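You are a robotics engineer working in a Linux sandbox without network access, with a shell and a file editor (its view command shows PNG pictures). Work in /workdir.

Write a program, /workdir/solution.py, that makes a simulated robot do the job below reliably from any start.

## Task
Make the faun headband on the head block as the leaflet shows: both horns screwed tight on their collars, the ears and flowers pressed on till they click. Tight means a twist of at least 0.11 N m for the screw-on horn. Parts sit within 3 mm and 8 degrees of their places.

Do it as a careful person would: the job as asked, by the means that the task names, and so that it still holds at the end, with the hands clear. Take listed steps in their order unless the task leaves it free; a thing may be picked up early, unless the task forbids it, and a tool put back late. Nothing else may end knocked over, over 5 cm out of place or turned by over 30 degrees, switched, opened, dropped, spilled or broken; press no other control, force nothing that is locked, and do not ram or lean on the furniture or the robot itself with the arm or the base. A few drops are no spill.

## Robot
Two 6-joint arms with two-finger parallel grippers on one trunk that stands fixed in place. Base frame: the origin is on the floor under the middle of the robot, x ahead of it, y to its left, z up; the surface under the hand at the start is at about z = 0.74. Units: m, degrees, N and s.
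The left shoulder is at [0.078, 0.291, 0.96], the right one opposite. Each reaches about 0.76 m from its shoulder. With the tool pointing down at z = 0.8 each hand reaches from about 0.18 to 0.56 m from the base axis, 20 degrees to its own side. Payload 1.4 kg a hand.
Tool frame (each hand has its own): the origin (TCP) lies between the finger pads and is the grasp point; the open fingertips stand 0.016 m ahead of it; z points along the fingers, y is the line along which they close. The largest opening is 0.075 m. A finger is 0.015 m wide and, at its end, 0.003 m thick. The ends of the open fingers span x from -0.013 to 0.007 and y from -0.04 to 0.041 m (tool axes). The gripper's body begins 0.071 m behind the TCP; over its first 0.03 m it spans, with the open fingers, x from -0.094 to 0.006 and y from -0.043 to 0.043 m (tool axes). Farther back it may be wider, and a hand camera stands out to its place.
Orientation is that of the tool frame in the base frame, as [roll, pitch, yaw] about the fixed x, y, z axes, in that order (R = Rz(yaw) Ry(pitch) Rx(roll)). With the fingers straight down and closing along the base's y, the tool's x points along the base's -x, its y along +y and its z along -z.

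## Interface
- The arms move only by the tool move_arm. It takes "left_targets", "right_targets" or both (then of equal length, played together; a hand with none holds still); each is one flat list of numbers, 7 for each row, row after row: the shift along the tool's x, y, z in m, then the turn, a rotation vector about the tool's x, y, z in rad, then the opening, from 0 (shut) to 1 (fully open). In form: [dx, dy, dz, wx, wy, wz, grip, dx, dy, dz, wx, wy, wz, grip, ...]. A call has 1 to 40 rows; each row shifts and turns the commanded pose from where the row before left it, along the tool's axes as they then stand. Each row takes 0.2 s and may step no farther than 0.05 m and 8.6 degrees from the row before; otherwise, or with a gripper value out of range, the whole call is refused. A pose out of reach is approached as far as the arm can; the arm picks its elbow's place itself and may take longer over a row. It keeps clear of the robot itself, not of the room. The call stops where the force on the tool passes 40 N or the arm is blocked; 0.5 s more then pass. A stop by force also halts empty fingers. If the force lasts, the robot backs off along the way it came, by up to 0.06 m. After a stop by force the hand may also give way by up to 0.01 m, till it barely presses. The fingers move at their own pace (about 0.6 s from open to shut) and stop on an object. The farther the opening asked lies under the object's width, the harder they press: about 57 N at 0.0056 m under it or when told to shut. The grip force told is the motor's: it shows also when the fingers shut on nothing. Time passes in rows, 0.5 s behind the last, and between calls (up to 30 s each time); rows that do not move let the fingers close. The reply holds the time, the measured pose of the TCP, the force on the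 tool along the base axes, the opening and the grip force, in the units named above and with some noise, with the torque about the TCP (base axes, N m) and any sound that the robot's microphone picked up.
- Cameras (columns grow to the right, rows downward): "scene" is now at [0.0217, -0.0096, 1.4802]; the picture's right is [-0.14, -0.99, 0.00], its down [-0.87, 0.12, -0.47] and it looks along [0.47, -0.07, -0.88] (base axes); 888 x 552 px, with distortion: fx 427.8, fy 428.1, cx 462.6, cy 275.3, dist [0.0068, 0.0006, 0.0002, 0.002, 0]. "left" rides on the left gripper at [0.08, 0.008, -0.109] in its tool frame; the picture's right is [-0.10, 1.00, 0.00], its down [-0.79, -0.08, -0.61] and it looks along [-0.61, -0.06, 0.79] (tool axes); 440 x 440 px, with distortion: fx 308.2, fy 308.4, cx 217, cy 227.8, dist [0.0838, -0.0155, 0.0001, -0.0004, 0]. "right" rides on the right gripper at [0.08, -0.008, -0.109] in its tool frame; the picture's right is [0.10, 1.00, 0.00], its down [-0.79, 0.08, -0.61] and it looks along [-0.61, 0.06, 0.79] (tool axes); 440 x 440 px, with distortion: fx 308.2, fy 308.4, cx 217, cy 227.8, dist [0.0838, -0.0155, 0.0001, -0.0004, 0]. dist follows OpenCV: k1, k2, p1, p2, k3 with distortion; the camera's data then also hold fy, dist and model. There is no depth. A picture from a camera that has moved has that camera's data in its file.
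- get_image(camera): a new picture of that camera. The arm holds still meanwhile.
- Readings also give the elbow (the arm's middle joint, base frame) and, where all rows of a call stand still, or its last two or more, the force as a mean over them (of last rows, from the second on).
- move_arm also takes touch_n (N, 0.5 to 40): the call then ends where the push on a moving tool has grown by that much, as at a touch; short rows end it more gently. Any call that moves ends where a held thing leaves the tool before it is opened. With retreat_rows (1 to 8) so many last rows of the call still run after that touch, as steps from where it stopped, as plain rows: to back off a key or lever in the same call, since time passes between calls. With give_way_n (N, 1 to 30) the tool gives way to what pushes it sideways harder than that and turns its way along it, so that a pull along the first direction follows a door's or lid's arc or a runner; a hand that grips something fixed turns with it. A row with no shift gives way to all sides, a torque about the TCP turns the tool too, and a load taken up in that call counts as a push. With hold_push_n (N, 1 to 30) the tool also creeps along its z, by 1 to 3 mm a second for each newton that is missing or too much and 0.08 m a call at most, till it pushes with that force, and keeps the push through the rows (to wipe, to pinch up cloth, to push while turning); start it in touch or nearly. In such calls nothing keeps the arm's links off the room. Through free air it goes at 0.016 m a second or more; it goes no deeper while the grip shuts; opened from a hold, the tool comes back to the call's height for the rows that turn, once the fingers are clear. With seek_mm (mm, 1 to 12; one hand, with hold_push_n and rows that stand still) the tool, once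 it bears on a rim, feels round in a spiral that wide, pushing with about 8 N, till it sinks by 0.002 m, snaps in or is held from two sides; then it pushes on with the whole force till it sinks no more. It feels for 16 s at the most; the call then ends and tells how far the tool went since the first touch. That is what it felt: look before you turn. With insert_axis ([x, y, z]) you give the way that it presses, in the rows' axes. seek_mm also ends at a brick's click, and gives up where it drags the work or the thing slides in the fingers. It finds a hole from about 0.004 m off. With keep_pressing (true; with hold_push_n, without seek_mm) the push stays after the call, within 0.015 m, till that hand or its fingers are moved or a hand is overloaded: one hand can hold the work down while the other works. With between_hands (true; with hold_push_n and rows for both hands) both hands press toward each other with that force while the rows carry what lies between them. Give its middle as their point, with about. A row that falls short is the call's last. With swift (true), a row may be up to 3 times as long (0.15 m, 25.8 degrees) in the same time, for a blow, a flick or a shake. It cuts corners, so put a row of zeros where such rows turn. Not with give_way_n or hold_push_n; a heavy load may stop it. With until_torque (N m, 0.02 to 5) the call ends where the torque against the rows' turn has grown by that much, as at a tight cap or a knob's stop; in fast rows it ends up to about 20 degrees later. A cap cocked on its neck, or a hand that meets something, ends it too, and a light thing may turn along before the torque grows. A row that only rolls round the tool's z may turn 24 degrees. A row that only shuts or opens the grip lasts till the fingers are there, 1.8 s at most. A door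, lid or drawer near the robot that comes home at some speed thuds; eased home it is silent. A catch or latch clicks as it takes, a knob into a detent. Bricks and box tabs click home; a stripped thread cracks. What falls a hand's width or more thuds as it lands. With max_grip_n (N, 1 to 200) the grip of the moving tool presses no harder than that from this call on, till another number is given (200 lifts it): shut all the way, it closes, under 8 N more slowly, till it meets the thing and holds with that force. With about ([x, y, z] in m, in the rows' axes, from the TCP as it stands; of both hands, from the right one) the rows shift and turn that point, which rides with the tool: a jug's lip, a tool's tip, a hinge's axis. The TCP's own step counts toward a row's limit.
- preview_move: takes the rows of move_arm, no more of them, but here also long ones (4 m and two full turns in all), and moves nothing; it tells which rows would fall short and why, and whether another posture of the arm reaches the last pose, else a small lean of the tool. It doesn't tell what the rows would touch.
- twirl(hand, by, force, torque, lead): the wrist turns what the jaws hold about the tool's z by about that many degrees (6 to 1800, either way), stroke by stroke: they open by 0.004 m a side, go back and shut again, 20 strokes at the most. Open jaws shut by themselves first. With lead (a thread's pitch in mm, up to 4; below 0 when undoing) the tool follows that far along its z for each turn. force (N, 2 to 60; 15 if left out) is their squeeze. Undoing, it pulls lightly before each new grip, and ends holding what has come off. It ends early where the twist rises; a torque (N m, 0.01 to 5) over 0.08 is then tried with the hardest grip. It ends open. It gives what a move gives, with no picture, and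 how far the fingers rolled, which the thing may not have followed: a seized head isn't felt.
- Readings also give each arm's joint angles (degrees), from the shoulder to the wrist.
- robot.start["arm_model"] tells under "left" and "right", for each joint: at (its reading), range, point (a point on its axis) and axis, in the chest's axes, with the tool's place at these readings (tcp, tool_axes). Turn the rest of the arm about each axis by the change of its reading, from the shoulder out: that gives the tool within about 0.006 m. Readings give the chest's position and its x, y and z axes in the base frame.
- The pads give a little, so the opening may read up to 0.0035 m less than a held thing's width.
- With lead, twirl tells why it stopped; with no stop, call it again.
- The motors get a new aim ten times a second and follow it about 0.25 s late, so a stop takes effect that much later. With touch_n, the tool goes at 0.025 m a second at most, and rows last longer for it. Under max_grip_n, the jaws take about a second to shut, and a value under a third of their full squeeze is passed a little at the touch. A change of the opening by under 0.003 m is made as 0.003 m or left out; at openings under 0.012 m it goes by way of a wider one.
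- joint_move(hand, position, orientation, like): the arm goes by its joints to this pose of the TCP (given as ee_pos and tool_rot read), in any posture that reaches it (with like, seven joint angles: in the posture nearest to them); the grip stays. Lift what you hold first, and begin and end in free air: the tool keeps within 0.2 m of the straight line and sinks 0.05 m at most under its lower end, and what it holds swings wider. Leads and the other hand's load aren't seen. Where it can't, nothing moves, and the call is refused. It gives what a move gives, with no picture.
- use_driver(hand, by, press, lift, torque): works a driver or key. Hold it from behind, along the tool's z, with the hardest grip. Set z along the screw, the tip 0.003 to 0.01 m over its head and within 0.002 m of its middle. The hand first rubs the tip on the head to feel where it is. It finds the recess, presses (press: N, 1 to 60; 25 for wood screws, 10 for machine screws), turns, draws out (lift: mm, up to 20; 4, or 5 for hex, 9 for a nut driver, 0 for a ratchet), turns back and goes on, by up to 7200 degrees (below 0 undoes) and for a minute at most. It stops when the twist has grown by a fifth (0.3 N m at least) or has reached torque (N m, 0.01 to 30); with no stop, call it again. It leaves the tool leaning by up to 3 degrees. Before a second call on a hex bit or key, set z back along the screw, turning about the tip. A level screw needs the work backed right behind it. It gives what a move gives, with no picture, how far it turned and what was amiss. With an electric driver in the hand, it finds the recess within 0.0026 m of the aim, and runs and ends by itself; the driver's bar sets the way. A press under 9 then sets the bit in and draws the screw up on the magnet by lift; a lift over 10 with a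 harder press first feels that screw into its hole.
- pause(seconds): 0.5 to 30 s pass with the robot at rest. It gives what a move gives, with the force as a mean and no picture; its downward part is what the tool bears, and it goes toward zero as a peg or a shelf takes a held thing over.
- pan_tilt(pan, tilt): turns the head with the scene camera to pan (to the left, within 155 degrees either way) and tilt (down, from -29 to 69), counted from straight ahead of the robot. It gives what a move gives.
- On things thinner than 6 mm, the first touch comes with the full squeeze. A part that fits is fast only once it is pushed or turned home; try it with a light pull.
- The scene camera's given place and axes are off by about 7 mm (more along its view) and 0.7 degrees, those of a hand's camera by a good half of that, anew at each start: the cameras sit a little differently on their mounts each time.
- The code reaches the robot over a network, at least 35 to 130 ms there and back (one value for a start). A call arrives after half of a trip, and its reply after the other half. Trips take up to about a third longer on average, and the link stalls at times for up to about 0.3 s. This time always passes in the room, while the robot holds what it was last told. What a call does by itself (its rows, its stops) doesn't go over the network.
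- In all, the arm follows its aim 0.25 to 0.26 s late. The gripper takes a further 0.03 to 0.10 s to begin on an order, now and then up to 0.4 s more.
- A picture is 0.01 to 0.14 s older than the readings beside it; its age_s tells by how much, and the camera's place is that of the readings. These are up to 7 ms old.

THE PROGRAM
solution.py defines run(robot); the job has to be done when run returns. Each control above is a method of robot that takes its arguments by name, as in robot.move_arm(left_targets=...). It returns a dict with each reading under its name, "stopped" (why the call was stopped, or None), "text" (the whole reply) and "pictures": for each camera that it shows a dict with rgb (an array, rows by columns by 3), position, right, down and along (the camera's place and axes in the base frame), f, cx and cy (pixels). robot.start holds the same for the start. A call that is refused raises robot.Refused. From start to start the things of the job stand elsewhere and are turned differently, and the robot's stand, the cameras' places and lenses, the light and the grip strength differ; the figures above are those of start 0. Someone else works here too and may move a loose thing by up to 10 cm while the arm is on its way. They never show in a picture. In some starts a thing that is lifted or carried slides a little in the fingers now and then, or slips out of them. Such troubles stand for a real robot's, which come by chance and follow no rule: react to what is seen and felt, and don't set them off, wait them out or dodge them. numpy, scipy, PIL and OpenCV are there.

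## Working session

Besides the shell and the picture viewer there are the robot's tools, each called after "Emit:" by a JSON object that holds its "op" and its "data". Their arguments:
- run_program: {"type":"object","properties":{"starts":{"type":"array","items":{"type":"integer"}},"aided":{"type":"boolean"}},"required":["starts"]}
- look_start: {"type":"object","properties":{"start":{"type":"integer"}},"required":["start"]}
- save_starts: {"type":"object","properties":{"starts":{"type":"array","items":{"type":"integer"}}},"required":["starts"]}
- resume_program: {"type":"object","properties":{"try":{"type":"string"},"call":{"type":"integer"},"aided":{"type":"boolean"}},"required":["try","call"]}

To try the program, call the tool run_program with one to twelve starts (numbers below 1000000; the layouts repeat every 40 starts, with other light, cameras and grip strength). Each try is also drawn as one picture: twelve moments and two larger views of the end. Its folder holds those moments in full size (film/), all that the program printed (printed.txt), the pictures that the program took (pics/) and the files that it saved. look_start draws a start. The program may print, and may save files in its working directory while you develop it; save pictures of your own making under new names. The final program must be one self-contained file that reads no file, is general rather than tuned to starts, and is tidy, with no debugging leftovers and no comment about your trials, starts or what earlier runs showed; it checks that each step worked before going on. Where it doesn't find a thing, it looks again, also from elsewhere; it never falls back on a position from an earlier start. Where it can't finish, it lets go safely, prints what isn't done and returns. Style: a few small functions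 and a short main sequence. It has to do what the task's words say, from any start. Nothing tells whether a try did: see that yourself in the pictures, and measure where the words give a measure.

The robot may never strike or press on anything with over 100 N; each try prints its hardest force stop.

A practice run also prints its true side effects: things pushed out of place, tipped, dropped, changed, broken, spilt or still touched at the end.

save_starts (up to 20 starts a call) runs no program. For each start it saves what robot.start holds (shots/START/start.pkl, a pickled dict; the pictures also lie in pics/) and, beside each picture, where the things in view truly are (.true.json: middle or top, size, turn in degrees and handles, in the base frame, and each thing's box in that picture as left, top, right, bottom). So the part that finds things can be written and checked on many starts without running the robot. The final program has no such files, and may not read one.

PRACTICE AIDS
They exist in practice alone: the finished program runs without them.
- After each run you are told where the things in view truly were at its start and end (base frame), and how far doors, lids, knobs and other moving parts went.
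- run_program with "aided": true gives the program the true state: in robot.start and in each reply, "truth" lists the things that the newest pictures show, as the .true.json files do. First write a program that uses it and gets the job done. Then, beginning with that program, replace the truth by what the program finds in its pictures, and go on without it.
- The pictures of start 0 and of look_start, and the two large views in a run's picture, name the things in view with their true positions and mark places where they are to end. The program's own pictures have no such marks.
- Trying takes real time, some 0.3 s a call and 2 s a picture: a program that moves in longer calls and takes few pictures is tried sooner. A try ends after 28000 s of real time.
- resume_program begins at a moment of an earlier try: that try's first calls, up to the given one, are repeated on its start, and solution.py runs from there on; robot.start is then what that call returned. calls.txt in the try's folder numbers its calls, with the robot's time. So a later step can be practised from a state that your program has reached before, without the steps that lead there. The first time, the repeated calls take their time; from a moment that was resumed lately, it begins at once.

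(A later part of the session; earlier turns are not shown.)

```bash
cd /workdir && cat src/12_make.py src/13_run.py
```

```text
# ---------------------------------------------------------------- handling the parts

LIGHT_GRIP, FIRM_GRIP, TURNING_GAP = 10, 48, 48
TWISTS = 0, 0.28, 0.22, 0.17  # N m, by how often a horn has stayed behind the fingers


class Maker(Bench):
    def pinch(self, arm, part, tool, width, force):
        self.go(arm, part.pose @ tool @ shift(-BACK * Z), width + SPARE)
        if not self.look(arm.camera).shows(part) and part.parent is self.board:
            raise Trouble('it is not where it was')
        arm.settle(part.pose @ tool @ shift(-BACK * Z), PAD, 4, 4, 2)
        arm.line(part.pose @ tool @ shift(-3 * Z))
        self.look(arm.camera)
        arm.settle(part.pose @ tool, PAD, (1, 1, 0.7), 2, 5)
        arm.fingers(0, force)
        if not max(width - 7, 1) < arm.opening < width + 5:
            self.let_go(arm, width)
            raise Trouble('the fingers missed it')

    def grab(self, part):
        """Takes a part from the table or from the other hand."""
        (arm, tool, width), giver = Planner(self, part).first_grasp(), part.parent
        self.pinch(arm, part, tool, width, part.kind.squeeze)
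        part.ride_on(arm)
        part.state = shift(-Y * apply(part.state @ tool, PAD)) @ part.state
        part.loosen(3, 1)
        if giver is arm.other:
            self.let_go(giver)
            arm.line(arm.pose @ shift(-BACK * Z))
            self.park(giver)
        else:
            arm.line(shift(LIFT * Z) @ arm.pose)
        self.check_hold(arm, part)

    def let_go(self, arm, width=None):
        arm.fingers((width or arm.opening + 1.5) + SPARE)
        arm.line(arm.pose @ shift(-BACK * Z))

    def check_hold(self, arm, part):
        if arm.opening < 1:
            raise Trouble('it slipped out of the fingers')
        part.slide()
        self.look(arm.camera)

    def carry(self, arm, part):
        """Takes a held part to its seat, or to where it is gripped anew."""
        try:
            *_, end, where = Planner(self, part).plan(keep=True)[0]
        except Trouble:
            end, where = Planner(self, part).refuge(), 'table'
        if where == 'seat':
            self.set_on(arm, part, end)
        elif where == 'table':
            self.set_down(arm, part, end)
        else:
            self.go(arm, end @ inverse(part.state))
            self.check_hold(arm, part)
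            self.peer(part.centre, [arm.camera.pose[:3, 3]], subject=part, busy=[arm.q])
            self.grab(part)

    def set_down(self, arm, part, place):
        self.go(arm, shift(LIFT * Z) @ place @ inverse(part.state))
        self.check_hold(arm, part)
        arm.line(shift(-Z) @ place @ inverse(part.state), 0.15)
        part.ride_on(self.board)
        part.loosen(6, 2)
        part.tried.append(arm.pose)
        self.let_go(arm)

    def set_on(self, arm, part, seat):
        arm.heard = ''
        self.lower(arm, part, seat)
        if part.shape is HORN:
            self.first_turn(arm, part)
        elif part.kind.top and part.kind.turns:
            self.press(arm, part, 10 * Z)
        part.done = arm.clicked
        part.ride_on(part.host)
        self.let_go(arm)
        part.done |= self.is_home(part) and not part.kind.proud

    def lower(self, arm, part, seat):
        """Lowers the held part onto its pin while the other hand watches."""
        def above(rise):
            return part.host.pose @ shift(rise * Z) @ seat @ inverse(part.state)
        self.go(arm, above(part.stem + 15))
        self.check_hold(arm, part)
        tip = apply(part.host.pose @ seat, CROWN + 25 * Z if part is self.band else part.stem * Z)
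        later = posture(arm.base, np.array([above(0), above(0) @ shift(-BACK * Z)]))
        self.peer(tip, [arm.camera.pose[:3, 3]], subject=part, busy=[arm.q, *later])
        for attempt in range(4):
            arm.line(above(part.stem + 4), 0.15)
            for _ in range(3):
                self.look_with_both()
                before = arm.q
                if arm.settle(above(part.stem + 2), part.state[:3, 3]) and before is arm.q:
                    break
            if part.kind.top or attempt and part is not self.band:
                arm.push(part.state[:3, 3], 3 * self.footward(part, part.stem * Z), 20, -6.5 * Z, 2)
            if not part.kind.top:
                arm.line(above(part.kind.proud - 1), 0.08)
            self.jostle()
            part.loosen(2, 1)
            self.look_with_both()
            if part.on_pin:
                return
            arm.line(shift(6 * Z) @ arm.pose, 0.15)
            self.jostle()
        raise Trouble('it does not go onto its pin')

    def footward(self, part, point):
        """The way from a point over a seat to the band's feet. Pushed along it, the band stays upright."""
        at = apply(self.band.offset @ part.seat, point)
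        return self.head.pose[:3, :3] @ unit(at.clip((-8, -70, 0), (8, 70, 0)) - at)

    def press(self, arm, part, point):
        """Pushes harder and harder till there is a click."""
        for force in (14, 22, 30, 34):
            if not arm.clicked:
                arm.push(apply(inverse(arm.pose) @ part.pose, point), force * self.footward(part, point))

    def poke(self, part):
        """Presses a part home with the shut fingertips."""
        arm, tool, _ = Planner(self, part, part.kind.unhindered(touches(part.kind.top * Z))).touch()
        arm.heard = ''
        self.go(arm, part.pose @ shift(10 * Z) @ tool @ shift(-15 * Z), 0)
        self.look(arm.camera)
        arm.line(part.pose @ shift(3 * Z) @ tool)
        self.look(arm.camera)
        arm.settle(part.pose @ shift(2 * Z) @ tool, PAD, 1, 3, 5)
        arm.line(part.pose @ shift(-1.5 * Z) @ tool, 0.08)
        self.press(arm, part, part.kind.top * Z)
        part.done = arm.clicked
        arm.line(part.pose @ shift(10 * Z) @ tool @ shift(-15 * Z))
        part.done |= self.is_home(part)
        if not part.done:
            raise Trouble('it does not click')

    def upright(self, horn):
        """A horn's seat as it is when the band stands straight."""
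        return self.band.pose @ turn(Y, -np.degrees(to_twist(self.band.offset)[1])) @ horn.seat

    def first_turn(self, arm, horn):
        """Starts the thread, so that the horn stays on when the fingers open."""
        self.park(arm.other)
        swings = np.array([turn(horn.pose[:3, 2], -degrees, horn.pose[:3, 3]) @ arm.pose for degrees in range(5, 91, 5)])
        free = np.minimum.accumulate(self.within_reach(arm, swings, self.space(arm, horn), 3))
        if free[0]:
            arm.follow(posture(arm.base, swings[free]), 0.6, -2 * Z)

    def within_reach(self, arm, tools, space, slack):
        """At which tool poses there is room for the hand to open and to draw back."""
        there, back = posture(arm.base, np.array([tools, tools @ shift(-BACK * Z)]))
        gaps = np.minimum(space.clearance(arm, there, TURNING_GAP), space.clearance(arm, back, TURNING_GAP))
        return (arm.slack(there) > slack) & (arm.slack(back) > 0) & (gaps > 3)

    def arc(self, horn):
        """The arm and the tool poses, in the seat's frame, of the longest swing round a horn."""
        space, arcs = self.space(horn, *self.arms), []
        for arm, tilt in itertools.product(self.arms, (78, 84, 90)):
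            tools = np.array([shift(19 * Z) @ downward(yaw, tilt) @ shift(-PAD) for yaw in range(130, -131, -5)])
            free = self.within_reach(arm, self.upright(horn) @ tools, space, 7)
            arcs += [(arm, tools[run[free[run]]]) for run in np.split(np.arange(len(tools)), np.flatnonzero(~free))]
        arm, tools = max(arcs, key=lambda arc: len(arc[1]))
        if len(tools) < 6:
            raise Trouble('there is no room to turn it')
        return arm, tools

    def straddle(self, arm, horn, tool):
        self.go(arm, self.band.pose @ horn.seat @ tool @ shift(-BACK * Z), TURNING_GAP)
        self.look(arm.camera)
        arm.line(self.band.pose @ horn.seat @ tool)
        self.look(arm.camera)

    def withstands(self, arm, horn, twist):
        """Turns a firmly held horn on, degree by degree. Tells whether it stood up to that twist."""
        start, (axis, at) = arm.pose, horn.pose[:3, 2:].T
        for degrees in range(1, 16):
            arm.follow([posture(arm.base, turn(axis, -degrees, at) @ start)], 0.3, -Z)
            if arm.torque[2] >= twist:
                return True
        return False

    def stroke(self, arm, horn, tools, twist):
        """Swings a horn on with a light grip, or tries it with a twist. Tells whether it has proved tight."""
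        arm.settle(self.band.pose @ horn.seat @ tools[0], PAD, 1.2, 2, 3)
        arm.fingers(0, FIRM_GRIP if twist else LIGHT_GRIP)
        if abs(arm.opening - 30) > 6:
            self.let_go(arm, TURNING_GAP - SPARE)
            self.is_home(horn)
            raise Trouble('the fingers missed it')
        path, start = posture(arm.base, self.upright(horn) @ tools), arm.pose
        if not twist:
            arm.follow(path[1:], 0.8, -3 * Z)
        elif self.withstands(arm, horn, twist):
            arm.send([arm.command(arm.q)])
            return True
        degrees = yaw_of(arm.pose @ inverse(start) @ turn(Z, 150)) - 150
        horn.state = horn.state @ turn(Z, degrees) @ shift(degrees / 360 * Z)
        horn.loosen((0.3, 0.3, 4), (0.2, 0.2, 0.3), np.zeros(3))
        self.jostle()
        arm.fingers(TURNING_GAP)
        arm.follow(path[np.linalg.norm(path - arm.q, axis=1).argmin()::-1])
        return False

    def stayed_behind(self, arm, horn):
        """Looks whether a horn has stopped the way it is to stand, instead of following the fingers."""
        view, shares = View(self.picture(arm.camera), arm.camera), []
        for state in (horn.seat, horn.state) if horn.offset[2, 3] < 3.5 and abs(yaw_of(horn.offset)) > 25 else ():
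            horn.state = state
            shares.append(view.fit(horn, self.solids(horn), NEVER) or 0)
        self.study(view)
        return bool(shares) and shares[0] > shares[1] - 0.03

    def screw(self, horn):
        """Turns a horn down its thread, a millimetre a turn. The last swings end just past where it may get tight."""
        (arm, tools), stays, tight = self.arc(horn), 0, False
        self.straddle(arm, horn, tools[0])
        for _ in range(600 // len(tools) + 8):
            enough = int((yaw_of(horn.offset) + 25) % 360 + 30) // 5 if horn.offset[2, 3] < 2.5 else None
            tight = self.stroke(arm, horn, tools[:enough], TWISTS[stays])
            stays = stays + 1 if not tight and self.stayed_behind(arm, horn) else 0
            if tight or stays == len(TWISTS):
                horn.put(self.band, self.band.pose @ horn.seat, (0.5, 0.5, 8), (0.3, 0.3, 1))
                break
        self.let_go(arm, TURNING_GAP - SPARE)
        horn.done = self.is_home(horn) and tight
        if not horn.done:
            raise Trouble('it does not get tight')

    def is_home(self, part):
        """Looks how a part sits, now that the hand is off it; in doubt, from other sides too."""
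        part.loosen(2, 1.5)
        self.jostle()
        views = self.look_with_both()
        while len(views) < 4 and not (part.on_pin and any(view.shows(part) for view in views)):
            views.append(self.peer(part.centre, [view.eye for view in views], subject=part))
        if not part.done and not any(view.shows(part) for view in views):
            part.found = 0
        return bool(part.found and part.on_pin and part.offset[2, 3] < 2.5)

    def straighten(self):
        """Sets the band upright in its rests, by a horn."""
        band = self.band
        for horn in [part for part in self.parts if part.shape is HORN] * 3:
            self.peer(band.centre, [self.peer(band.centre, subject=band).eye], subject=band)
            if np.linalg.norm(apply(band.offset, CROWN) - CROWN) < 2.5:
                return
            try:
                arm, tool, width = Planner(self, horn).touch()
                self.pinch(arm, horn, tool, width, LIGHT_GRIP)
                target = self.upright(horn) @ horn.offset @ tool
                arm.line(target, 0.1)
                arm.settle(target, PAD, tries=4)
                band.state = band.seat
                band.loosen((0.5, 3, 1), 0.5, np.zeros(3))
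                self.let_go(arm)
            except Trouble:
                self.recover()
        raise Trouble('the headband does not stand straight')

    def advance(self, part):
        """Does the next thing that a part needs."""
        if not part.found:
            self.search(part)
        elif part.parent in self.arms:
            self.carry(part.parent, part)
        elif part.on_pin and part.kind.proud:
            (self.poke if part.kind.top else self.screw)(part)
        else:
            if part.parent is self.board:
                self.inspect(part)
            self.grab(part)

    def recover(self):
        """Draws the hands out of tight places and notes what they have lost."""
        for arm in self.arms:
            part = self.held(arm)
            if part and arm.opening < 1:
                part.ride_on(self.board)
                part.found, part = 0, None
            with suppress(Trouble):
                if part:
                    arm.line(shift(LIFT * Z) @ arm.pose)
                elif self.space(arm).clearance(arm, arm.q[None], arm.opening)[0] < 8:
                    self.let_go(arm)
        self.jostle()

    def fit_on(self, part):
        setbacks = 0
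        for _ in range(40):
            if part.done:
                return
            try:
                self.advance(part)
            except Trouble as trouble:
                print(f'{part.name}: {trouble}')
                part.tried += [arm.pose for arm in self.arms]
                self.recover()
                setbacks += 1
                if setbacks > 7:
                    break
        raise Trouble(f'the {part.name} could not be fitted')

    def clear_away(self):
        """Sets down what the hands still hold and takes them out of the way."""
        for arm in self.arms:
            with suppress(Trouble):
                if part := self.held(arm):
                    self.set_down(arm, part, Planner(self, part).refuge())
                self.park(arm)


def run(robot):
    maker = Maker(robot)
    try:
        maker.survey()
        for part in maker.parts:
            maker.fit_on(part)
        maker.straighten()
        print('The faun headband is made.')
    except Trouble as trouble:
        print(f'Not finished: {trouble}. Still to fit:', ', '.join(part.name for part in maker.parts if not part.done) or 'nothing')
    maker.clear_away()
```

```bash
cd /workdir && cat src/08_parts.py src/09_space.py src/10_bench.py
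```

```text
# ---------------------------------------------------------------- the parts and how they may be held

LIFT, BACK, SPARE = 25, 30, 11
NEVER = np.inf
Grasps = namedtuple('Grasps', 'tools widths risks fitting')


def pinches(at, closings, width, risk=0.0, fitting=0.0):
    """Tool poses in a part's frame that pinch it at a point, coming from all sides, with the cost of using them."""
    found = []
    for y in unit(closings):
        z = unit(np.cross(y, np.cross(y, Z if abs(y[2]) < 0.99 else X)))
        for degrees in range(0, 360, 15):
            T = pose(np.c_[np.cross(y, z), y, z], at) @ turn(Y, degrees) @ shift(-PAD)
            found.append((T, width, risk, fitting))
    return found


def touches(at):
    """Tool poses that rest the lowest corner of the shut fingertips on a point."""
    tips = box((-4.9, -2.4, 12.6), (7.1, 2.4, 12.6))
    for yaw, tilt, roll in itertools.product(range(0, 360, 15), (15, 30, 45, 55), range(-90, 91, 30)):
        T = downward(yaw, tilt, roll)
        corners = apply(T, tips)
        yield shift(at - corners[corners[:, 2] < corners[:, 2].min() + 0.5].mean(0)) @ T, 0, tilt / 10, 0


def all_round(step):
    return spin(2, np.radians(range(0, 360, step)))[..., 0]


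class Kind:
    """What parts of one sort share. `downs` are the directions that may face the table, the usual ones first."""

    def __init__(self, shape, downs, grasps, turns=False, squeeze=30, steady=1, proud=0.0, top=None):
        self.shape, self.downs, self.steady, self.blunders = shape, unit(downs), steady, []
        self.turns, self.squeeze, self.proud, self.top = turns, squeeze, proud, top
        self.grasps = self.unhindered(grasps)

    def unhindered(self, grasps):
        """The grasps in whose way the part itself does not stand."""
        grasps, tree = Grasps(*map(np.array, zip(*grasps))), cKDTree(self.shape.skin)
        for back, spare, least in ((0, 3, -1), (15, SPARE, 1.5), (BACK, SPARE, 1.5)):
            balls = apply(grasps.tools, hand_balls(grasps.widths + spare * (grasps.widths > 0)) - back * Z)
            free = (tree.query(balls, distance_upper_bound=50)[0] - HAND_BALLS[:, 3]).min(1) > least
            grasps = Grasps(*(column[free] for column in grasps))
        return grasps

    @cached_property
    def askew(self):
        """Slanted and shallow grasps, for a part that lies awkwardly."""
        skews = [(shift(PAD - back * Z) @ from_twist([*np.radians([x, 0, z]), 0, 0, 0]) @ shift(-PAD), (x * x + z * z) / 100 + back / 2)
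                 for x, z in lattice((26, 26), 13) for back in (0, 3.5) if np.hypot(x, z) < 30]
        return self.unhindered((tool @ skew, width, risk + more, 0) for tool, width, risk, _ in zip(*self.grasps) for skew, more in skews)

    @cached_property
    def crowding(self):
        """For each two grasps, the cost of two hands using them at once."""
        balls, radii = np.float32(apply(self.grasps.tools, hand_balls(self.grasps.widths + SPARE / 2))), np.float32(HAND_BALLS[:, 3])
        pads, palms = apply(self.grasps.tools, PAD), apply(self.grasps.tools, PALM)
        opposed = np.tril((distances(pads, pads) > 8) & (distances(palms, palms) > 160))
        gaps, squares = np.zeros((len(balls), len(balls))), (balls ** 2).sum(-1)
        for k, own in enumerate(balls):
            facing = np.flatnonzero(opposed[k])
            far = np.sqrt((squares[facing, :, None] + squares[k] - 2 * balls[facing] @ own.T).clip(0))
            gaps[k, facing] = gaps[facing, k] = ((far - radii).min(2) - radii).min(1)
        return np.where(gaps > 2, 16 / gaps.clip(2), NEVER)

    def resembles(self, other):
        return self.top == other.top if self.top else self is other

    def blunders_near(self, T):
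        """How often a closer look has shown no such part at this place."""
        return sum(np.linalg.norm(apply(T, self.shape.centre) - at) < 15 for at in self.blunders)

    def lying(self, down, at, step=15):
        """Poses in which the part rests with its middle over a point of a surface."""
        T = pose(Rotation.align_vectors([-Z], [down])[0].as_matrix()) @ shift(-self.shape.centre)
        T = shift(-Z * apply(T, self.shape.points)[:, 2].min()) @ T
        yaws = [0] if self.turns and abs(down[2]) > 0.99 else range(0, 360, step)
        return [shift(at) @ turn(Z, yaw) @ T for yaw in yaws]


def tilted(*degrees):
    return [(np.sin(a), 0, -np.cos(a)) for a in np.radians(degrees)]


def band_kind():
    grasps = [g for at in (STUD, STUD * MIRROR) for g in pinches(at + 10 * Z, all_round(20), 6)]
    return Kind(BAND, tilted(0, 90, -68), grasps, squeeze=57)


def horn_kind():
    waist = all_round(30) @ spin(1, np.radians(22)).T
    grasps = pinches(14 * Z, all_round(15), 32) + pinches((6.5, 0, 40), waist, 25, 3, NEVER)
    return Kind(HORN, [-Z, *(all_round(45) + 0.18 * Z)], grasps, proud=THREAD)


def ear_kind(side):
    middle, across = apply(LEAF, 25 * Z) * (1, side, 1), LEAF[:3, 1] * (1, side, 1)
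    grasps = pinches(11 * Z, [X, -X], 17) + pinches(middle, [X, -X], 11, 1, 4)
    for high in (0, 2 * X, -2 * X, 4 * X, -4 * X):
        risk = np.linalg.norm(high) ** 2 / 5
        grasps += pinches(high + middle, [across, -across], 37, risk, 4)
        grasps += pinches(high + 11 * Z - side * 1.5 * Y, [Z, -Z], 22, risk / 2, NEVER)
    return Kind(ear_shape(side), [(x, 0.12 * side, 0) for x in (-1, 1)], grasps, steady=2, proud=4.5, top=22.1)


def flower_kind(colour, bloom, heart=None):
    grasps = pinches(19 * Z, all_round(15), 27) + pinches(4 * Z, all_round(30), 13, 1, NEVER)
    return Kind(flower_shape(bloom, colour, heart), tilted(0, 63, 90, 137, 180), grasps, turns=True, proud=4.7, top=bloom[-1][1])


class Part(Frame):
    """A part, and its seat in the frame of what it is fitted to.

    `stem` is the height of the pin that it goes on, `found` tells how surely it has been made out,
    `down` is the side that it was found lying on, and `tried` lists tool poses that are better not used again.
    """

    def __init__(self, host, noun, kind, seat, stem):
        super().__init__(host.belief, None, np.eye(4), spread(0, 0), kind.shape)
        self.host, self.noun, self.kind, self.seat, self.stem = host, noun, kind, shift(seat), stem
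        self.found, self.down, self.done, self.tried = 0, -Z, False, []

    @property
    def name(self):
        return ('', 'left ', 'right ')[int(np.sign(self.seat[1, 3]))] + self.noun

    @property
    def offset(self):
        return inverse(self.host.pose @ self.seat) @ self.pose

    @property
    def on_pin(self):
        axis, at = self.offset[:3, 2:].T
        return np.linalg.norm(at[:2]) < 2.5 and at[2] < (self.stem + self.kind.proud) / 2 and angle(axis, Z) < 8

    def overlaps(self, shape, T):
        mine, its = apply(self.pose, [self.shape.centre, *self.shape.centres]), apply(T, [shape.centre, *shape.centres])
        return distances(mine, its).min() < 11

    def slide(self, times=1):
        """Allows for the part having slid between the fingers."""
        self.loosen(times * np.array([2, 6, 2]), times * np.array([2, 0.5, 2]), apply(inverse(self.state), PAD))


def kit(head):
    """The parts in the order of the leaflet."""
    rim = [g for risk, z in enumerate((7.5, 9, 10.5)) for g in pinches(z * Z, all_round(15), 40, risk ** 2)]
    collar, horn = Kind(COLLAR, tilted(0, 22), rim, turns=True), horn_kind()
    pink, daisy = flower_kind('pink', ROSE), flower_kind('white', DAISY, 'gold')
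    band, steps = Part(head, 'headband', band_kind(), REST * Z, 30), []
    for noun, kinds, seat, stem in [('collar', [collar] * 2, STUD, 19.5), ('horn', [horn] * 2, STUD + COLLAR_THICK * Z, 9.4),
                                    ('ear', [ear_kind(1), ear_kind(-1)], EAR_PEG, 11),
                                    ('pink rose', [pink] * 2, VINE[2], 8.2), ('daisy', [daisy] * 2, VINE[1], 8.2)]:
        steps += [(noun, kinds[0], seat, stem), (noun, kinds[1], seat * MIRROR, stem)]
    steps += [('sunflower', flower_kind('yellow', DAISY, 'root'), CROWN, 8.2),
              ('red rose', flower_kind('red', ROSE), VINE[0], 8.2)]
    return [band] + [Part(band, *step) for step in steps]


# ---------------------------------------------------------------- keeping clear

def finger_balls():
    """Balls that fill the finger on the tool's +y side: centre, radius and the side that it opens to."""
    for z, pitch in ((11, 4), (7, 4), (3, 5), (-2, 5), (-8, 6), (-15, 8), (-24, 10), (-35, 14), (-49, 18), (-65, 20)):
        far, inner, outer = (np.interp(z, FINGER[:, 0], column) for column in FINGER.T[1:])
        half = (outer - inner) / 2
        for x in np.linspace(far + half * 0.6, 7 - half * 0.6, int((7 - far - half) / pitch) + 2):
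            yield x, inner + half, z, half * 1.2 + 0.2, 1


HAND_BALLS = np.array([*finger_balls(), *(np.array([*finger_balls()]) * (1, -1, 1, 1, -1)),
                       *[(x, y, -77, 24, 0) for x in (-78, -44, -8) for y in (-32, 0, 32)],
                       (-44, 0, -110, 42, 0), (-44, 0, -145, 46, 0), (-44, 0, -180, 48, 0),
                       (15, 0, -120, 20, 0), (48, 0, -120, 20, 0), (86, 0, -120, 30, 0)])


def hand_balls(opening):
    return HAND_BALLS[:, :3] + np.multiply.outer(opening, HAND_BALLS[:, 4:] * Y / 2)


def downward(yaw, tilt, roll=0):
    """The tool pointing down, tilted forward, turned about the vertical, and rolled about the fingers."""
    return turn(Z, yaw) @ turn(Y, 180 - tilt) @ turn(Z, roll)


class Space:
    """Tells how far an arm and what it carries stay from the table, the things on it and what stands around it."""

    def __init__(self, board, solids):
        boxes = STAND, NEIGHBOURS, LEAFLET
        self.to_board, self.boxes = inverse(board), [(shape.points, inverse(T)) for shape, T in solids if shape in boxes]
        skins = [apply(T, (PEGS if shape is BOARD else shape).skin) for shape, T in solids if shape not in boxes]
        self.tree = cKDTree(np.vstack(skins))

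    def gap(self, centres, radii, enough, skim):
        x, y, z = np.moveaxis(apply(self.to_board, centres), -1, 0)
        off_board = np.maximum(abs(x) - BOARD_HALF[0], abs(y) - BOARD_HALF[1])
        table = np.minimum(z + BOARD_THICK, np.hypot(z.clip(0), off_board.clip(0))) - radii
        far = np.linalg.norm(centres[..., :2], axis=-1) - MAST
        for corners, T in self.boxes:
            at = apply(T, centres)
            far = np.minimum(far, np.linalg.norm(at - at.clip(corners[0], corners[-1]), axis=-1) - 3)
        gaps = np.minimum(table * np.where(radii < 5, skim, 1), far - radii).min(-1).clip(None, enough)
        open_ = gaps > -3
        for low, high in ((-9, 5), (5, 25), (25, 60)):
            some = (radii > low) & (radii <= high)
            if some.any() and open_.any():
                far = self.tree.query(centres[open_][:, some], distance_upper_bound=radii[some].max() + enough)[0]
                gaps[open_] = np.minimum(gaps[open_], (far - radii[some]).min(-1))
                open_ = gaps > -3
        return gaps

    def clearance(self, arm, q, opening, carried=np.zeros((0, 3)), enough=8.0, skim=1):
        """For each posture the least gap, up to `enough`. The fingertips' gap to the table counts `skim` times."""
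        tools, joints, _ = chain(arm.base, q)
        limbs = [joints[:, k] + (joints[:, k + 1] - joints[:, k]) * share for k, share in
                 ((1, 0.5), (1, 0.75), (2, 0), (2, 0.25), (2, 0.5), (2, 0.75), (3, 0), (4, 0), (4, 0.8))]
        centres = np.concatenate([apply(tools, hand_balls(opening)), np.stack(limbs, 1), apply(tools, carried)], 1)
        gaps = self.gap(centres, np.r_[HAND_BALLS[:, 3], [50] * len(limbs), [0] * len(carried)], enough, skim)
        near = (gaps > 0) & (tools[:, 0, 3] < 330)
        gaps[near] = np.minimum(gaps[near], arm.room(q[near], np.broadcast_to(opening, len(q))[near]))
        return gaps

    def route(self, arm, goal, carried):
        """Postures that lead to the goal: straight if that is clear, else over points drawn higher and higher up."""
        dice, ends = np.random.default_rng(0), np.array([arm.q, goal])
        slack = self.clearance(arm, ends, arm.opening, carried, 25)
        for care, boldness in itertools.product((1, 0.3, 0), np.linspace(0, 1, 100) ** 0.7):
            lifts, bends, inward = dice.integers(2, size=3)
            lifted = [shift(lifts * boldness * dice.normal(130 * Z, (35, 35, 60))) @ T for T in chain(arm.base, ends)[0]]
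            middle = posture(arm.base, np.array(lifted))
            middle += (middle[::-1] - middle) * dice.uniform(0, 0.4 * inward, (2, 1))
            middle += np.radians(bends * boldness * dice.normal((0, -28, 0, 0, 0, 0), (12, 10, 18, 18, 12, 12), (2, 6)))
            corners = np.vstack([ends[0], middle.clip(LIMITS[:, 0] + 0.12, LIMITS[:, 1] - 0.12), ends[1]])
            path = np.vstack([np.linspace(a, b, int(np.degrees(abs(b - a)) @ (4, 4, 3, 2, 2, 1) / 12) + 2)[1:]
                              for a, b in zip(corners, corners[1:])])
            tips = apply(chain(arm.base, np.vstack([ends, path]))[0], HAND_BALLS[[0, -1, -4], :3])
            from_ends = np.linalg.norm(tips[2:, None] - tips[:2], axis=-1).min(-1)
            wanted = np.minimum((slack - 1.5 + 0.15 * care * from_ends).min(1), 6 + 16 * care)
            if (self.clearance(arm, path, arm.opening, carried, 25) >= wanted).all():
                return path
        raise Trouble(f'the {arm.name} arm finds no clear way')


# ---------------------------------------------------------------- looking and getting about

GAZES = np.array([downward(yaw, tilt, roll) for yaw in range(-120, 121, 15) for tilt in range(-30, 61, 15)
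                  for roll in (-35, 0, 35)])


class Bench:
    """Both arms, the cameras and all that is known of the things in front of them."""

    def __init__(self, robot):
        self.robot, self.belief = robot, Belief()
        self.arms = [Arm(robot, self.belief, side) for side in ('left', 'right')]
        self.arms[0].other, self.arms[1].other = self.arms[::-1]
        self.scene = Camera(self.belief, None, np.eye(4), spread(0.6, 7), 'scene')
        self.board = Frame(self.belief, None, shift((430, 0, 749)), spread(0, 0), BOARD)
        self.head = Frame(self.belief, self.board, np.eye(4), spread((0.05, 0.05, 0.3), (0.3, 0.3, 0.1)), HEAD)
        self.leaflet = Frame(self.belief, self.board, shift(500 * X), spread(0, 0), LEAFLET)
        self.parts = kit(self.head)
        self.band = self.parts[0]

    def solids(self, *without):
        things = [self.board, self.head, self.leaflet, *self.arms, *(part for part in self.parts if part.found)]
        links = [link for arm in self.arms if arm not in without for link in arm.links(arm.q)]
        fixed = [(STAND, np.eye(4)), (NEIGHBOURS, self.board.pose)]
        return [(thing.shape, thing.pose) for thing in things if thing not in without] + links + fixed

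    def space(self, *without):
        return Space(self.board.pose, self.solids(*without))

    def held(self, arm):
        return next((part for part in self.parts if part.parent is arm), None)

    def idle(self):
        return [arm for arm in self.arms if not self.held(arm)]

    def go(self, arm, target, opening=None):
        """Takes the tool to a pose by a clear way, with the other arm parked unless it holds something."""
        if arm.other in self.idle():
            self.park(arm.other)
        part = self.held(arm)
        carried = apply(part.state, part.shape.skin[::len(part.shape.skin) // 150 + 1]) if part else np.zeros((0, 3))
        space = self.space(arm, part)
        if opening is not None and space.clearance(arm, arm.q[None], opening)[0] > 5:
            arm.fingers(opening)
        arm.follow(space.route(arm, posture(arm.base, target), carried), 0.7 if part else 1.0)
        arm.aim_known = False
        if np.linalg.norm((arm.pose - target)[:3, 3]) > 25:
            raise Trouble(f'the {arm.name} arm fell short')
        if opening is not None:
            arm.fingers(opening)

    def park(self, arm):
        goal = np.radians([55 * arm.sign, 0, 90, 75, 0, 0])
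        if abs(goal - arm.q).max() > 0.1:
            arm.follow(self.space(arm).route(arm, goal, np.zeros((0, 3))))

    def picture(self, camera):
        return self.robot.get_image(camera=camera.name)['pictures'][camera.name]

    def look(self, camera):
        return self.study(View(self.picture(camera), camera))

    def look_with_both(self):
        return [self.look(arm.camera) for arm in self.arms]

    def study(self, view):
        """Fits all that a picture shows. The view's `shares` tell how well each thing was met."""
        view.balance(self.solids())
        near = [part for part in self.parts if part.found and (view.camera is self.scene or np.linalg.norm(part.centre - view.eye) < 400)]
        for thing in [self.head, self.board, *sorted(near, key=lambda part: part.parent is self.board)]:
            if thing.parent is self.board and thing is not self.head:
                thing.loosen(1, 0.3)
                self.bed(thing)
            least = 0.75 if thing.parent in self.arms else 0.65 if self.head in (thing, thing.parent) else 0.5
            share = view.fit(thing, self.solids(thing), least)
            if share is not None and share < least and least > 0.5:
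                (thing.slide if thing.parent in self.arms else self.jostle)(1.5)
                share = view.fit(thing, self.solids(thing))
            if share is not None:
                view.shares[thing] = share
        return view

    def jostle(self, times=1):
        """Allows for the head block having given way to a touch, and the band within the play of its rests."""
        self.head.loosen(*times * np.array([(0.03, 0.03, 0.4), (0.3, 0.3, 0.02)]), np.zeros(3))
        if self.band.parent is self.head:
            self.band.loosen(*times * np.array([(0.4, 1.5, 0.5), (0.4, 0.4, 0.3)]), np.zeros(3))
            for k, play in ((0, 0.015), (2, 0.01), (3, 0.7), (4, 1.5), (5, 0.8)):
                self.belief.measure(self.band.slope_from(self.head)[k], -to_twist(self.band.offset)[k], play)

    def bed(self, part):
        """Uses the fact that a part lying about touches the board or the table."""
        points = apply(part.state, part.shape.skin)
        heights = points[:, 2] + BOARD_THICK * (abs(points[:, :2]) > BOARD_HALF).any(1)
        k, up = heights.argmin(), part.state[2, :3]
        slope = np.r_[np.cross(part.shape.skin[k], up), up] @ part.slope_from(self.board)
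        if abs(heights[k]) < 3:
            self.belief.measure(slope, -heights[k], 0.6)

    def viewpoint(self, arm, target, known=(), distance=(190, 240, 300, 370, 450), subject=None, busy=()):
        """The cheapest tool pose with a free sight of a point, from another side than the `known` eyes.

        It leaves room for the other arm to take the `busy` postures.
        """
        tools = np.concatenate([shift(target) @ GAZES @ shift(-apply(arm.camera.state, (0, -0.2 * far, far))) for far in distance])
        q = posture(arm.base, tools)
        tools, q = tools[arm.slack(q) > 8], q[arm.slack(q) > 8]
        for other in busy:
            roomy = distances(arm.spine(q), arm.other.spine(other[None])).min((1, 2)) > 175
            tools, q = tools[roomy], q[roomy]
        rays = apply(tools, arm.camera.state[:3, 3]) - target
        cost = np.linalg.norm(rays, axis=1) / 40 + np.linalg.norm(q - arm.q, axis=1)
        cost -= 6 * unit(rays)[:, 2] * (target[2] < self.board.pose[2, 3] + 50)
        for eye in known:
            cost += 10 * (unit(rays) @ unit(eye - target)) ** 4
        space = Space(self.board.pose, self.solids(*self.idle()) + arm.other.solids(busy))
        solids = self.solids(*self.idle(), subject)
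        for k in np.argsort(cost):
            eye, sight = target + rays[k], np.r_[np.eye(3), -np.eye(3)] * 6 - rays[k]
            if space.clearance(arm, q[k:k + 1], FULL_OPENING, enough=25)[0] >= 25:
                first = np.min([shape.hit(apply(inverse(T), eye), sight @ T[:3, :3])[0] for shape, T in solids], axis=0)
                if (first > 0.93).sum() >= 5:
                    return cost[k], tools[k]
        return NEVER, None

    def peer(self, target, known=(), arms=None, **options):
        """Looks at a point with the hand that suits best, or with the head if no hand has a free sight."""
        choices = [(*self.viewpoint(arm, target, known, **options), arm) for arm in arms or self.idle()]
        cost, tool, arm = min(choices, key=lambda choice: choice[0], default=(NEVER, None, None))
        if cost == NEVER:
            return self.look(self.scene)
        with suppress(Trouble):
            self.go(arm, tool, FULL_OPENING)
        return self.look(arm.camera)

    def find_board(self):
        """Finds the head block, and with it the board, in the head camera's picture."""
        for tilt in (56, 48, 64):
            self.robot.pan_tilt(pan=0, tilt=tilt)
            picture = self.picture(self.scene)
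            self.scene.state = camera_pose(picture)
            view, height, shifts = View(picture, self.scene), TABLE + BOARD_THICK + 90, lattice((60, 60, 0), 3)
            ahead, finds = (abs(view.plane(height)[..., :2] - (450, 0)) < 300).all(-1), []
            for pixel in view.blobs(['head'], ahead, 50, 4):
                at = view.at_height(pixel, height) - 90 * Z
                scores = view.match(HEAD, [shift(at)], shifts, np.zeros_like(ahead))[0]
                finds.append(Find(scores.max(), None, shift(at + shifts[scores.argmax()])))
            for find in best(finds, 4):
                self.board.put(None, find.pose, (0.1, 0.1, 1.5), (8, 8, 2))
                view.balance(self.solids())
                if all((view.fit(thing, self.solids(thing)) or 0) >= 0.5 for thing in (self.head, self.board)):
                    return view
        raise Trouble('the head block is not in sight')

    def find_leaflet(self, view):
        """Finds the leaflet behind the board. If it is not made out, it counts as standing right at the board's edge."""
        def fit_from(at, least=NEVER):
            self.leaflet.put(self.board, self.board.pose @ shift(at) @ turn(Y, 27), (0.1, 1, 2.5), (8, 8, 0.5))
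            return view.fit(self.leaflet, self.solids(self.leaflet), least) or 0
        if fit_from(max(lattice((30, 60, 0), 15) + (200, 0, -BOARD_THICK), key=fit_from), 0.5) < 0.5:
            fit_from((165, 0, -BOARD_THICK))

    def find_parts(self, view):
        """Searches a picture for the parts whose places are not known: first the band, which may hide others."""
        for parts in ([self.band], self.parts):
            views, finds = [view.keep(self.solids())], []
            for kind in dict.fromkeys(part.kind for part in parts if not part.found):
                rough = [best(guesses(views, kind, at, 0.7 * kind.shape.radius + 5), 2) for at in leads(views[0], self.board.pose, kind)]
                finds += [refine(views, self.board.pose, find) for find in best(sum(rough, []), 8)]
            self.adopt([find._replace(score=find.score - 0.2 * find.kind.blunders_near(find.pose)) for find in finds])

    def adopt(self, finds):
        """Gives the best finds to the parts that are missing, one to a place. Twins get the seats on their sides."""
        for score, kind, T in best(finds, len(finds)):
            part = next((part for part in self.parts if part.kind is kind and not part.found), None)
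            rivals = [other for other in self.parts if other.found and other.overlaps(kind.shape, T)]
            if part and score > max([CONVINCING, *(other.found for other in rivals)]):
                for other in rivals:
                    other.found = 0
                part.found, part.shape, part.down = score, kind.shape, -T[2, :3]
                part.put(self.board, T, 3, 2.5)
        for a, b in itertools.combinations([part for part in self.parts if part.found and part.parent is self.board], 2):
            if a.kind is b.kind and (a.centre - b.centre)[1] * a.seat[1, 3] < 0:
                a.seat, b.seat = b.seat, a.seat

    def inspect(self, part):
        """Finds out from two sides where a loose part lies, and whether it is not rather one that looks alike."""
        at, views = part.centre, []
        for _ in range(2):
            views.append(self.peer(at, [view.eye for view in views], subject=part).keep(self.solids(part)))
        kinds = dict.fromkeys(other.kind for other in self.parts if not other.done and other.kind.resembles(part.kind))
        rough = [find for kind in kinds for find in guesses(views, kind, ground(self.board.pose, at), 15 + kind.shape.radius / 5)]
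        find, = best([refine(views, self.board.pose, find) for find in [Find(0, part.kind, part.pose), *rough]], 1)
        part.found = 0
        self.adopt([find])
        if not part.found:
            part.kind.blunders.append(at)
            raise Trouble('it is not where it was')

    def search(self, part):
        """Looks for a part with the head, then with the hands, behind the head block first."""
        for arm in self.arms:
            self.park(arm)
        view = self.look(self.scene)
        for other in self.parts:
            if other.parent is self.board and view.denies(other):
                other.found = 0
        self.find_parts(view)
        for x, y in ((130, 0), (60, 130), (60, -130), (-150, 0), (100, 330), (100, -330), (-120, 300), (-120, -300)):
            if not part.found:
                self.find_parts(self.peer(apply(self.board.pose, (x, y, 15)), distance=(300, 370)))
        if not part.found:
            raise Trouble('it is nowhere to be seen')

    def calibrate(self, arm):
        """Learns where the camera sits on the hand, then how far the joints are off, from views of the board."""
        for opening in (15, FULL_OPENING):
            arm.fingers(opening)
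            View(self.picture(arm.camera), arm.camera).fit(arm, [])
        eyes = []
        for x, y, distance in ((0, 0, 400), (0, 60, 360), (0, 0, 300), (-60, 300, 300), (60, 220, 300), (0, 40, 260), (0, 0, 260)):
            target = apply(self.board.pose, (x, y * arm.sign, 170 if y < 100 else 30))
            eyes.append(self.peer(target, eyes[-2:], [arm], distance=[distance]).eye)

    def survey(self):
        for arm in self.arms:
            arm.take_aim()
            arm.follow([np.r_[arm.q[0], np.radians([0, 90, 75]), arm.q[4:]]])
            self.park(arm)
        view = self.find_board()
        self.find_leaflet(view)
        self.find_parts(view)
        for arm in self.arms:
            self.calibrate(arm)
        nouns = [part.noun for part in self.parts]
        self.parts.sort(key=lambda part: (nouns.index(part.noun), -part.seat[1, 3]))
```

```bash
cd /workdir && cat src/11_plan.py src/06x_find.py src/05_belief.py
```

```text
# ---------------------------------------------------------------- choosing grasps

Leg = namedtuple('Leg', 'arm grasp end where')


def apart(tools, tool):
    """How far the hand has to move between tool poses."""
    corners = box((-60, -40, -60), (20, 40, 0))
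    return np.linalg.norm(apply(tools, corners) - apply(tool, corners), axis=-1).mean(-1)


class Planner:
    """Finds the cheapest chain of grasps that takes a part to its seat, by way of the table or the other hand."""

    def __init__(self, bench, part, grasps=None):
        self.bench, self.part, self.grasps = bench, part, grasps or part.kind.grasps
        self.space = bench.space(part, *bench.arms)

    def costs(self, T, rise=LIFT, extra=0.0, space=None):
        """For each arm and grasp, the cost of taking or leaving the part at a pose."""
        tools = T @ self.grasps.tools
        costs = np.zeros((2, 1)) + self.grasps.risks + extra
        for tool in self.part.tried:
            costs += (6 - apart(tools, tool) / 15).clip(0)
        for arm, cost in zip(self.bench.arms, costs):
            slack, gaps = np.full(len(cost), 90.0), np.full(len(cost), 7.0)
            stops = [(np.eye(4), shift(-back * Z)) for back in (0, 12, BACK)] + [(shift(rise * Z), np.eye(4))]
            for up, back in stops:
                left = np.flatnonzero(cost < NEVER)
                q = posture(arm.base, up @ tools[left] @ back)
                slack[left] = np.minimum(slack[left], arm.slack(q))
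                q, left = q[slack[left] > 2], left[slack[left] > 2]
                clear = (space or self.space).clearance(arm, q, self.grasps.widths[left] + SPARE, enough=7, skim=5)
                gaps[left] = np.minimum(gaps[left], clear)
                cost[(gaps < 0.3) | (slack <= 2)] = NEVER
            cost += 8 / (gaps.clip(0) + 0.7) + 150 / slack.clip(2) ** 2
        return costs

    def seats(self):
        """The poses in which the part may be set on, and their costs. A horn needs room for its first turn."""
        part = self.part
        seats = [part.seat @ turn(Z, yaw) for yaw in (range(0, 360, 15) if part.kind.turns or part.shape is HORN else [0])]
        costs = np.array([self.costs(part.host.pose @ seat, part.stem + 15, self.grasps.fitting) for seat in seats])
        if part.shape is HORN:
            costs = np.maximum.reduce([np.roll(costs, k, 0) for k in range(3)])
            costs[1:] = NEVER
        return seats, costs

    def spots(self):
        """Two free points of the board on either side."""
        for side in (1, -1):
            spots = apply(self.bench.board.pose, [(x, y * side, 0) for x in range(-100, 41, 20) for y in range(140, 381, 20)])
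            free = self.space.tree.query(spots)[0].clip(None, min(self.part.shape.radius, 70) + 15)
            inward = np.linalg.norm(spots[:, :2] - (370, 150 * side), axis=1)
            for _ in range(2):
                spot = spots[(free - inward / 15).argmax()]
                free[np.linalg.norm(spots - spot, axis=1) < 70] = 0
                yield spot

    def rests(self):
        """Poses in which the part may be set down and stays as it is set."""
        part = self.part
        downs = [-Z, part.down] if part.shape is HORN else part.kind.downs[:part.kind.steady]
        for spot, down in itertools.product(self.spots(), downs):
            for T in part.kind.lying(down, spot, 30):
                feet = apply(inverse(self.bench.board.pose) @ T, part.shape.points)
                gap = self.space.tree.query(apply(T, part.shape.skin[::5]), distance_upper_bound=6)[0].min()
                if gap > 6 and (abs(feet[feet[:, 2] < 4, :2]) < BOARD_HALF - 3).all():
                    yield T

    def refuge(self):
        """The lowest pose in which a badly held part can be left on the board."""
        part, arm = self.part, self.part.parent
        turned = GAZES @ part.state
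        centres, lowest = apply(turned, part.shape.centre), apply(turned, part.shape.points)[..., 2].min(1)
        turned[:, :3, 3] -= np.c_[centres[:, :2], lowest]
        places = np.concatenate([shift(spot) @ turned for spot in self.spots()])
        q = posture(arm.base, places @ inverse(part.state))
        free = (arm.slack(q) > 15) & (self.space.clearance(arm, q, arm.opening + SPARE) > 1)
        if not free.any():
            raise Trouble('it cannot be set down')
        return places[free][apply(places[free], part.shape.centre)[:, 2].argmin()]

    def touch(self):
        """The arm and the grasp that suit the part best where it is."""
        costs = self.costs(self.part.pose, 10)
        if costs.min() == NEVER:
            raise Trouble('no hand reaches it')
        a, g = np.unravel_index(costs.argmin(), costs.shape)
        return self.bench.arms[a], self.grasps.tools[g], self.grasps.widths[g]

    def first_grasp(self):
        try:
            arm, g, *_ = self.plan()[0]
        except Trouble:
            if self.part.parent in self.bench.arms:
                raise
            return Planner(self.bench, self.part, self.part.kind.askew).touch()
        return arm, self.grasps.tools[g], self.grasps.widths[g]

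    def meetings(self):
        """Poses in the air, over the board, in which the part may pass from hand to hand."""
        x, y, z = self.bench.board.pose[:3, 3]
        at = np.clip(x, 370, 440), y - np.copysign(130, y), z + 230
        return [pose(R, at - R @ self.part.shape.centre) for R in Rotation.random(250, random_state=0).as_matrix()]

    def regrasps(self, totals, stations):
        """For each station the costs after passing it, and for each grasp the one before."""
        for T, costs, where in stations:
            arrive = totals + costs
            if where == 'table':
                yield arrive.min() + costs + 3, np.broadcast_to(arrive.argmin(), totals.shape), T, where
            for giver, cost in enumerate(arrive if where == 'air' else []):
                held = np.flatnonzero(cost < NEVER)
                if len(held):
                    passed = cost[held, None] + self.part.kind.crowding[held]
                    reached = passed.min(0) + costs + 8
                    reached[giver] = NEVER
                    yield reached, np.tile(held[passed.argmin(0)] + giver * len(cost), (2, 1)), T, where

    def beginnings(self, keep):
        """The costs of the first grasps: the present one if it is kept, else any new one."""
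        part, holds = self.part, np.array([self.part.parent is arm for arm in self.bench.arms])
        if keep:
            grasp = (apart(self.grasps.tools, inverse(part.state)) + abs(self.grasps.widths - part.parent.opening)).argmin()
            self.grasps = self.grasps._replace(tools=self.grasps.tools.copy())
            self.grasps.tools[grasp] = inverse(part.state)
            return np.where(np.outer(holds, np.arange(len(self.grasps.tools)) == grasp), 0, NEVER)
        if holds.any():
            return self.costs(part.pose, 0, np.where(holds, NEVER, 0)[:, None], self.bench.space(part, part.parent.other))
        return self.costs(part.pose)

    def plan(self, keep=False):
        """The legs of the best way."""
        arms, totals, (seats, endings) = self.bench.arms, self.beginnings(keep), self.seats()
        ways, best, stations = np.full(totals.shape, None), (NEVER, []), None
        for count in range(4):
            seat, a, g = np.unravel_index((totals + endings).argmin(), endings.shape)
            if totals[a, g] + endings[seat, a, g] < best[0]:
                best = totals[a, g] + endings[seat, a, g], [*(ways[a, g] or []), Leg(arms[a], g, seats[seat], 'seat')]
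            if best[0] < endings.min() + 10 + 8 * count or count == 3:
                break
            stations = stations or [*[(T, self.costs(T), 'table') for T in self.rests()],
                                    *[(T, self.costs(T, 0), 'air') for T in self.meetings() if self.part.shape is not COLLAR]]
            before = ways.copy()
            for reached, source, T, where in list(self.regrasps(totals, stations)):
                for a, g in np.argwhere(reached < totals):
                    came = np.unravel_index(source[a, g], totals.shape)
                    ways[a, g] = [*(before[came] or []), Leg(arms[came[0]], came[1], T, where)]
                totals = np.minimum(totals, reached)
        if not best[1]:
            raise Trouble('no grasp takes it to its seat')
        return best[1]


# ---------------------------------------------------------------- finding loose things

Find = namedtuple('Find', 'score kind pose')
CONVINCING = 0.2


def footing(shape, T):
    """How high the lowest point of a thing is over the board or the table, and how a twist changes that."""
    points = apply(T, shape.skin)
    heights = points[:, 2] + np.clip(3 * (abs(points[:, :2]) - BOARD_HALF + 3).max(1), 0, BOARD_THICK)
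    return heights.min(), np.r_[np.cross(shape.skin[heights.argmin()], T[2, :3]), T[2, :3]]


def ground(board, at):
    """The point of the board or the table under a point."""
    x, y, _ = apply(inverse(board), at)
    return apply(board, (x, y, 0 if (np.abs((x, y)) < BOARD_HALF).all() else -BOARD_THICK))


def leads(view, board, kind):
    """Points of the table where a kind of part may lie."""
    height = board[2, 3] + (70 if kind.shape is BAND else 12)
    x, y, _ = np.moveaxis(apply(inverse(board), view.plane(height)), -1, 0)
    painted = view.paint(view.solids)
    free = ((painted == 0) | (painted == NUMBER['board'])) & (abs(y + 20) < 495) & (abs(x - 25) < 237)
    table = view.tones[free & (painted == 0)]
    if len(table) > 0.2 * free.sum():
        free = free * contrast_of(view.tones, np.median(table, axis=0))
    size = min(kind.shape.radius, 35) * view.f[0] / (1.2 * (view.eye[2] - board[2, 3]))
    pixels = view.blobs(set(kind.shape.colours) - {'steel', 'green'}, free, size, 14)
    return [ground(board, view.at_height(pixel, height)) for pixel in pixels]


def best(finds, count):
    return sorted(finds, key=lambda find: -find.score)[:count]


def guesses(views, kind, at, reach):
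    """For each side that a part may lie on, the poses near a point in which its colours meet the views best."""
    shifts, finds = lattice((reach, reach, 3 * (len(views) > 1)), 1.5) * (1, 1, 3), []
    hidden = [view.covered(view.solids, at) for view in views]
    for down in kind.downs:
        poses = kind.lying(down, at)
        scores = np.mean([view.match(kind.shape, poses, shifts, mask) for view, mask in zip(views, hidden)], axis=0)
        finds += best([Find(row.max(), kind, shift(shifts[row.argmax()]) @ T) for row, T in zip(scores, poses)], 2)
    return finds


def refine(views, board, find):
    """Pulls the outline of a thing on the table onto all views at once, each of which may be slightly shifted."""
    shape, T, step = find.kind.shape, find.pose, np.zeros(6 + 3 * len(views))
    doubt = adjoint(shift(shape.centre)) @ spread(15, 6) @ adjoint(shift(shape.centre)).T
    stiffness = block_diag(np.linalg.inv(doubt), np.eye(3 * len(views)) / 2)
    for reach in min(shape.radius / 5, 8) * 0.8 ** np.arange(8):
        height, slope = footing(shape, inverse(board) @ T)
        slope = np.r_[slope, 0 * step[6:]]
        weight, drive, shares = stiffness + np.outer(slope, slope), -stiffness @ step - slope * height, []
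        places = [shift(aside) @ T for aside in step[6:].reshape(-1, 3)]
        for view, place, own in zip(views, places, np.eye(len(views))):
            outline = view.outline(shape, place, view.solids)
            if outline.lengths.sum() > 15:
                offsets, trust, share = view.edges(outline, max(reach * view.f[0] / np.linalg.norm(view.eye - T[:3, 3]), 2.5))
                rows = np.c_[outline.rows, np.kron(own, outline.rows[:, 3:] @ T[:3, :3].T)]
                weight, drive = weight + rows.T * trust @ rows, drive + rows.T @ (trust * offsets)
                shares.append(share)
        move = np.linalg.solve(weight, drive)
        step, T = step + move, T @ from_twist(move[:6])
    colours = [view.match(shape, [place], np.zeros((1, 3)), view.covered(view.solids, apply(T, shape.centre)))
               for view, place in zip(views, places)]
    return Find((np.mean(colours) + 0.2 + 0.1 * (T[2, 2] > 0.9)) * min(shares, default=0), find.kind, T)


# ---------------------------------------------------------------- what is known, and how well

class Belief:
    """One covariance over the errors of all frames."""

    def __init__(self):
        self.cov, self.frames = np.zeros((0, 0)), []

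    def add(self, frame, doubt):
        self.frames.append(frame)
        self.cov = block_diag(self.cov, doubt)
        return slice(len(self.cov) - len(doubt), len(self.cov))

    def states(self):
        return [frame.state for frame in self.frames]

    def correct(self, states, step):
        for frame, state in zip(self.frames, states):
            frame.correct(state, step[frame.span])

    def gain(self, slope, weight):
        shared = self.cov @ slope.T
        return shared @ np.linalg.inv(np.eye(len(slope)) + weight @ slope @ shared)

    def narrow(self, slope, weight):
        self.cov = self.cov - self.gain(slope, weight) @ weight @ (slope @ self.cov)
        self.cov = (self.cov + self.cov.T) / 2

    def measure(self, slope, miss, sigma):
        """Takes in one number that is known by other means than a picture."""
        weight = np.eye(1) / sigma ** 2
        self.correct(self.states(), self.gain(slope[None], weight) @ weight @ [miss])
        self.narrow(slope[None], weight)

    def restate(self, span, slope, doubt=0):
        """Replaces some errors by a mix of the present ones, plus new doubt."""
        self.cov[span] = slope @ self.cov
        self.cov[:, span] = self.cov @ slope.T
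        self.cov[span, span] += doubt


class Frame:
    """An uncertain pose that rides on a parent frame."""

    def __init__(self, belief, parent, state, doubt, shape=None):
        self.belief, self.parent, self.state, self.shape = belief, parent, state, shape
        self.span = belief.add(self, doubt)

    @property
    def pose(self):
        return self.parent.pose @ self.state if self.parent else self.state

    @property
    def centre(self):
        return apply(self.pose, self.shape.centre)

    def correct(self, state, step):
        self.state = state @ from_twist(step)

    def slope(self):
        """The twist of this frame for each error in the belief."""
        own = np.eye(6, len(self.belief.cov), self.span.start)
        return own + adjoint(inverse(self.state)) @ self.parent.slope() if self.parent else own

    def slope_from(self, other):
        return self.slope() - adjoint(inverse(self.pose) @ other.pose) @ other.slope()

    def ride_on(self, parent):
        self.belief.restate(self.span, self.slope_from(parent))
        self.parent, self.state = parent, inverse(parent.pose) @ self.pose

    def loosen(self, degrees, mm, about=None):
        """Allows for a move along the parent's axes, turning about the middle or a given point of this frame."""
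        carry = adjoint(pose(self.state[:3, :3].T, self.shape.centre if about is None else about))
        self.belief.cov[self.span, self.span] += carry @ spread(degrees, mm) @ carry.T

    def put(self, parent, T, degrees, mm):
        """Forgets what was known of this frame and starts anew from a pose in the base frame."""
        self.parent, self.state = parent, inverse(parent.pose) @ T if parent else T
        self.belief.restate(self.span, np.zeros((6, len(self.belief.cov))))
        self.loosen(degrees, mm)


class Camera(Frame):
    def __init__(self, belief, parent, state, doubt, name):
        super().__init__(belief, parent, state, doubt)
        self.name, self.tint = name, np.zeros(3, np.float32)
```

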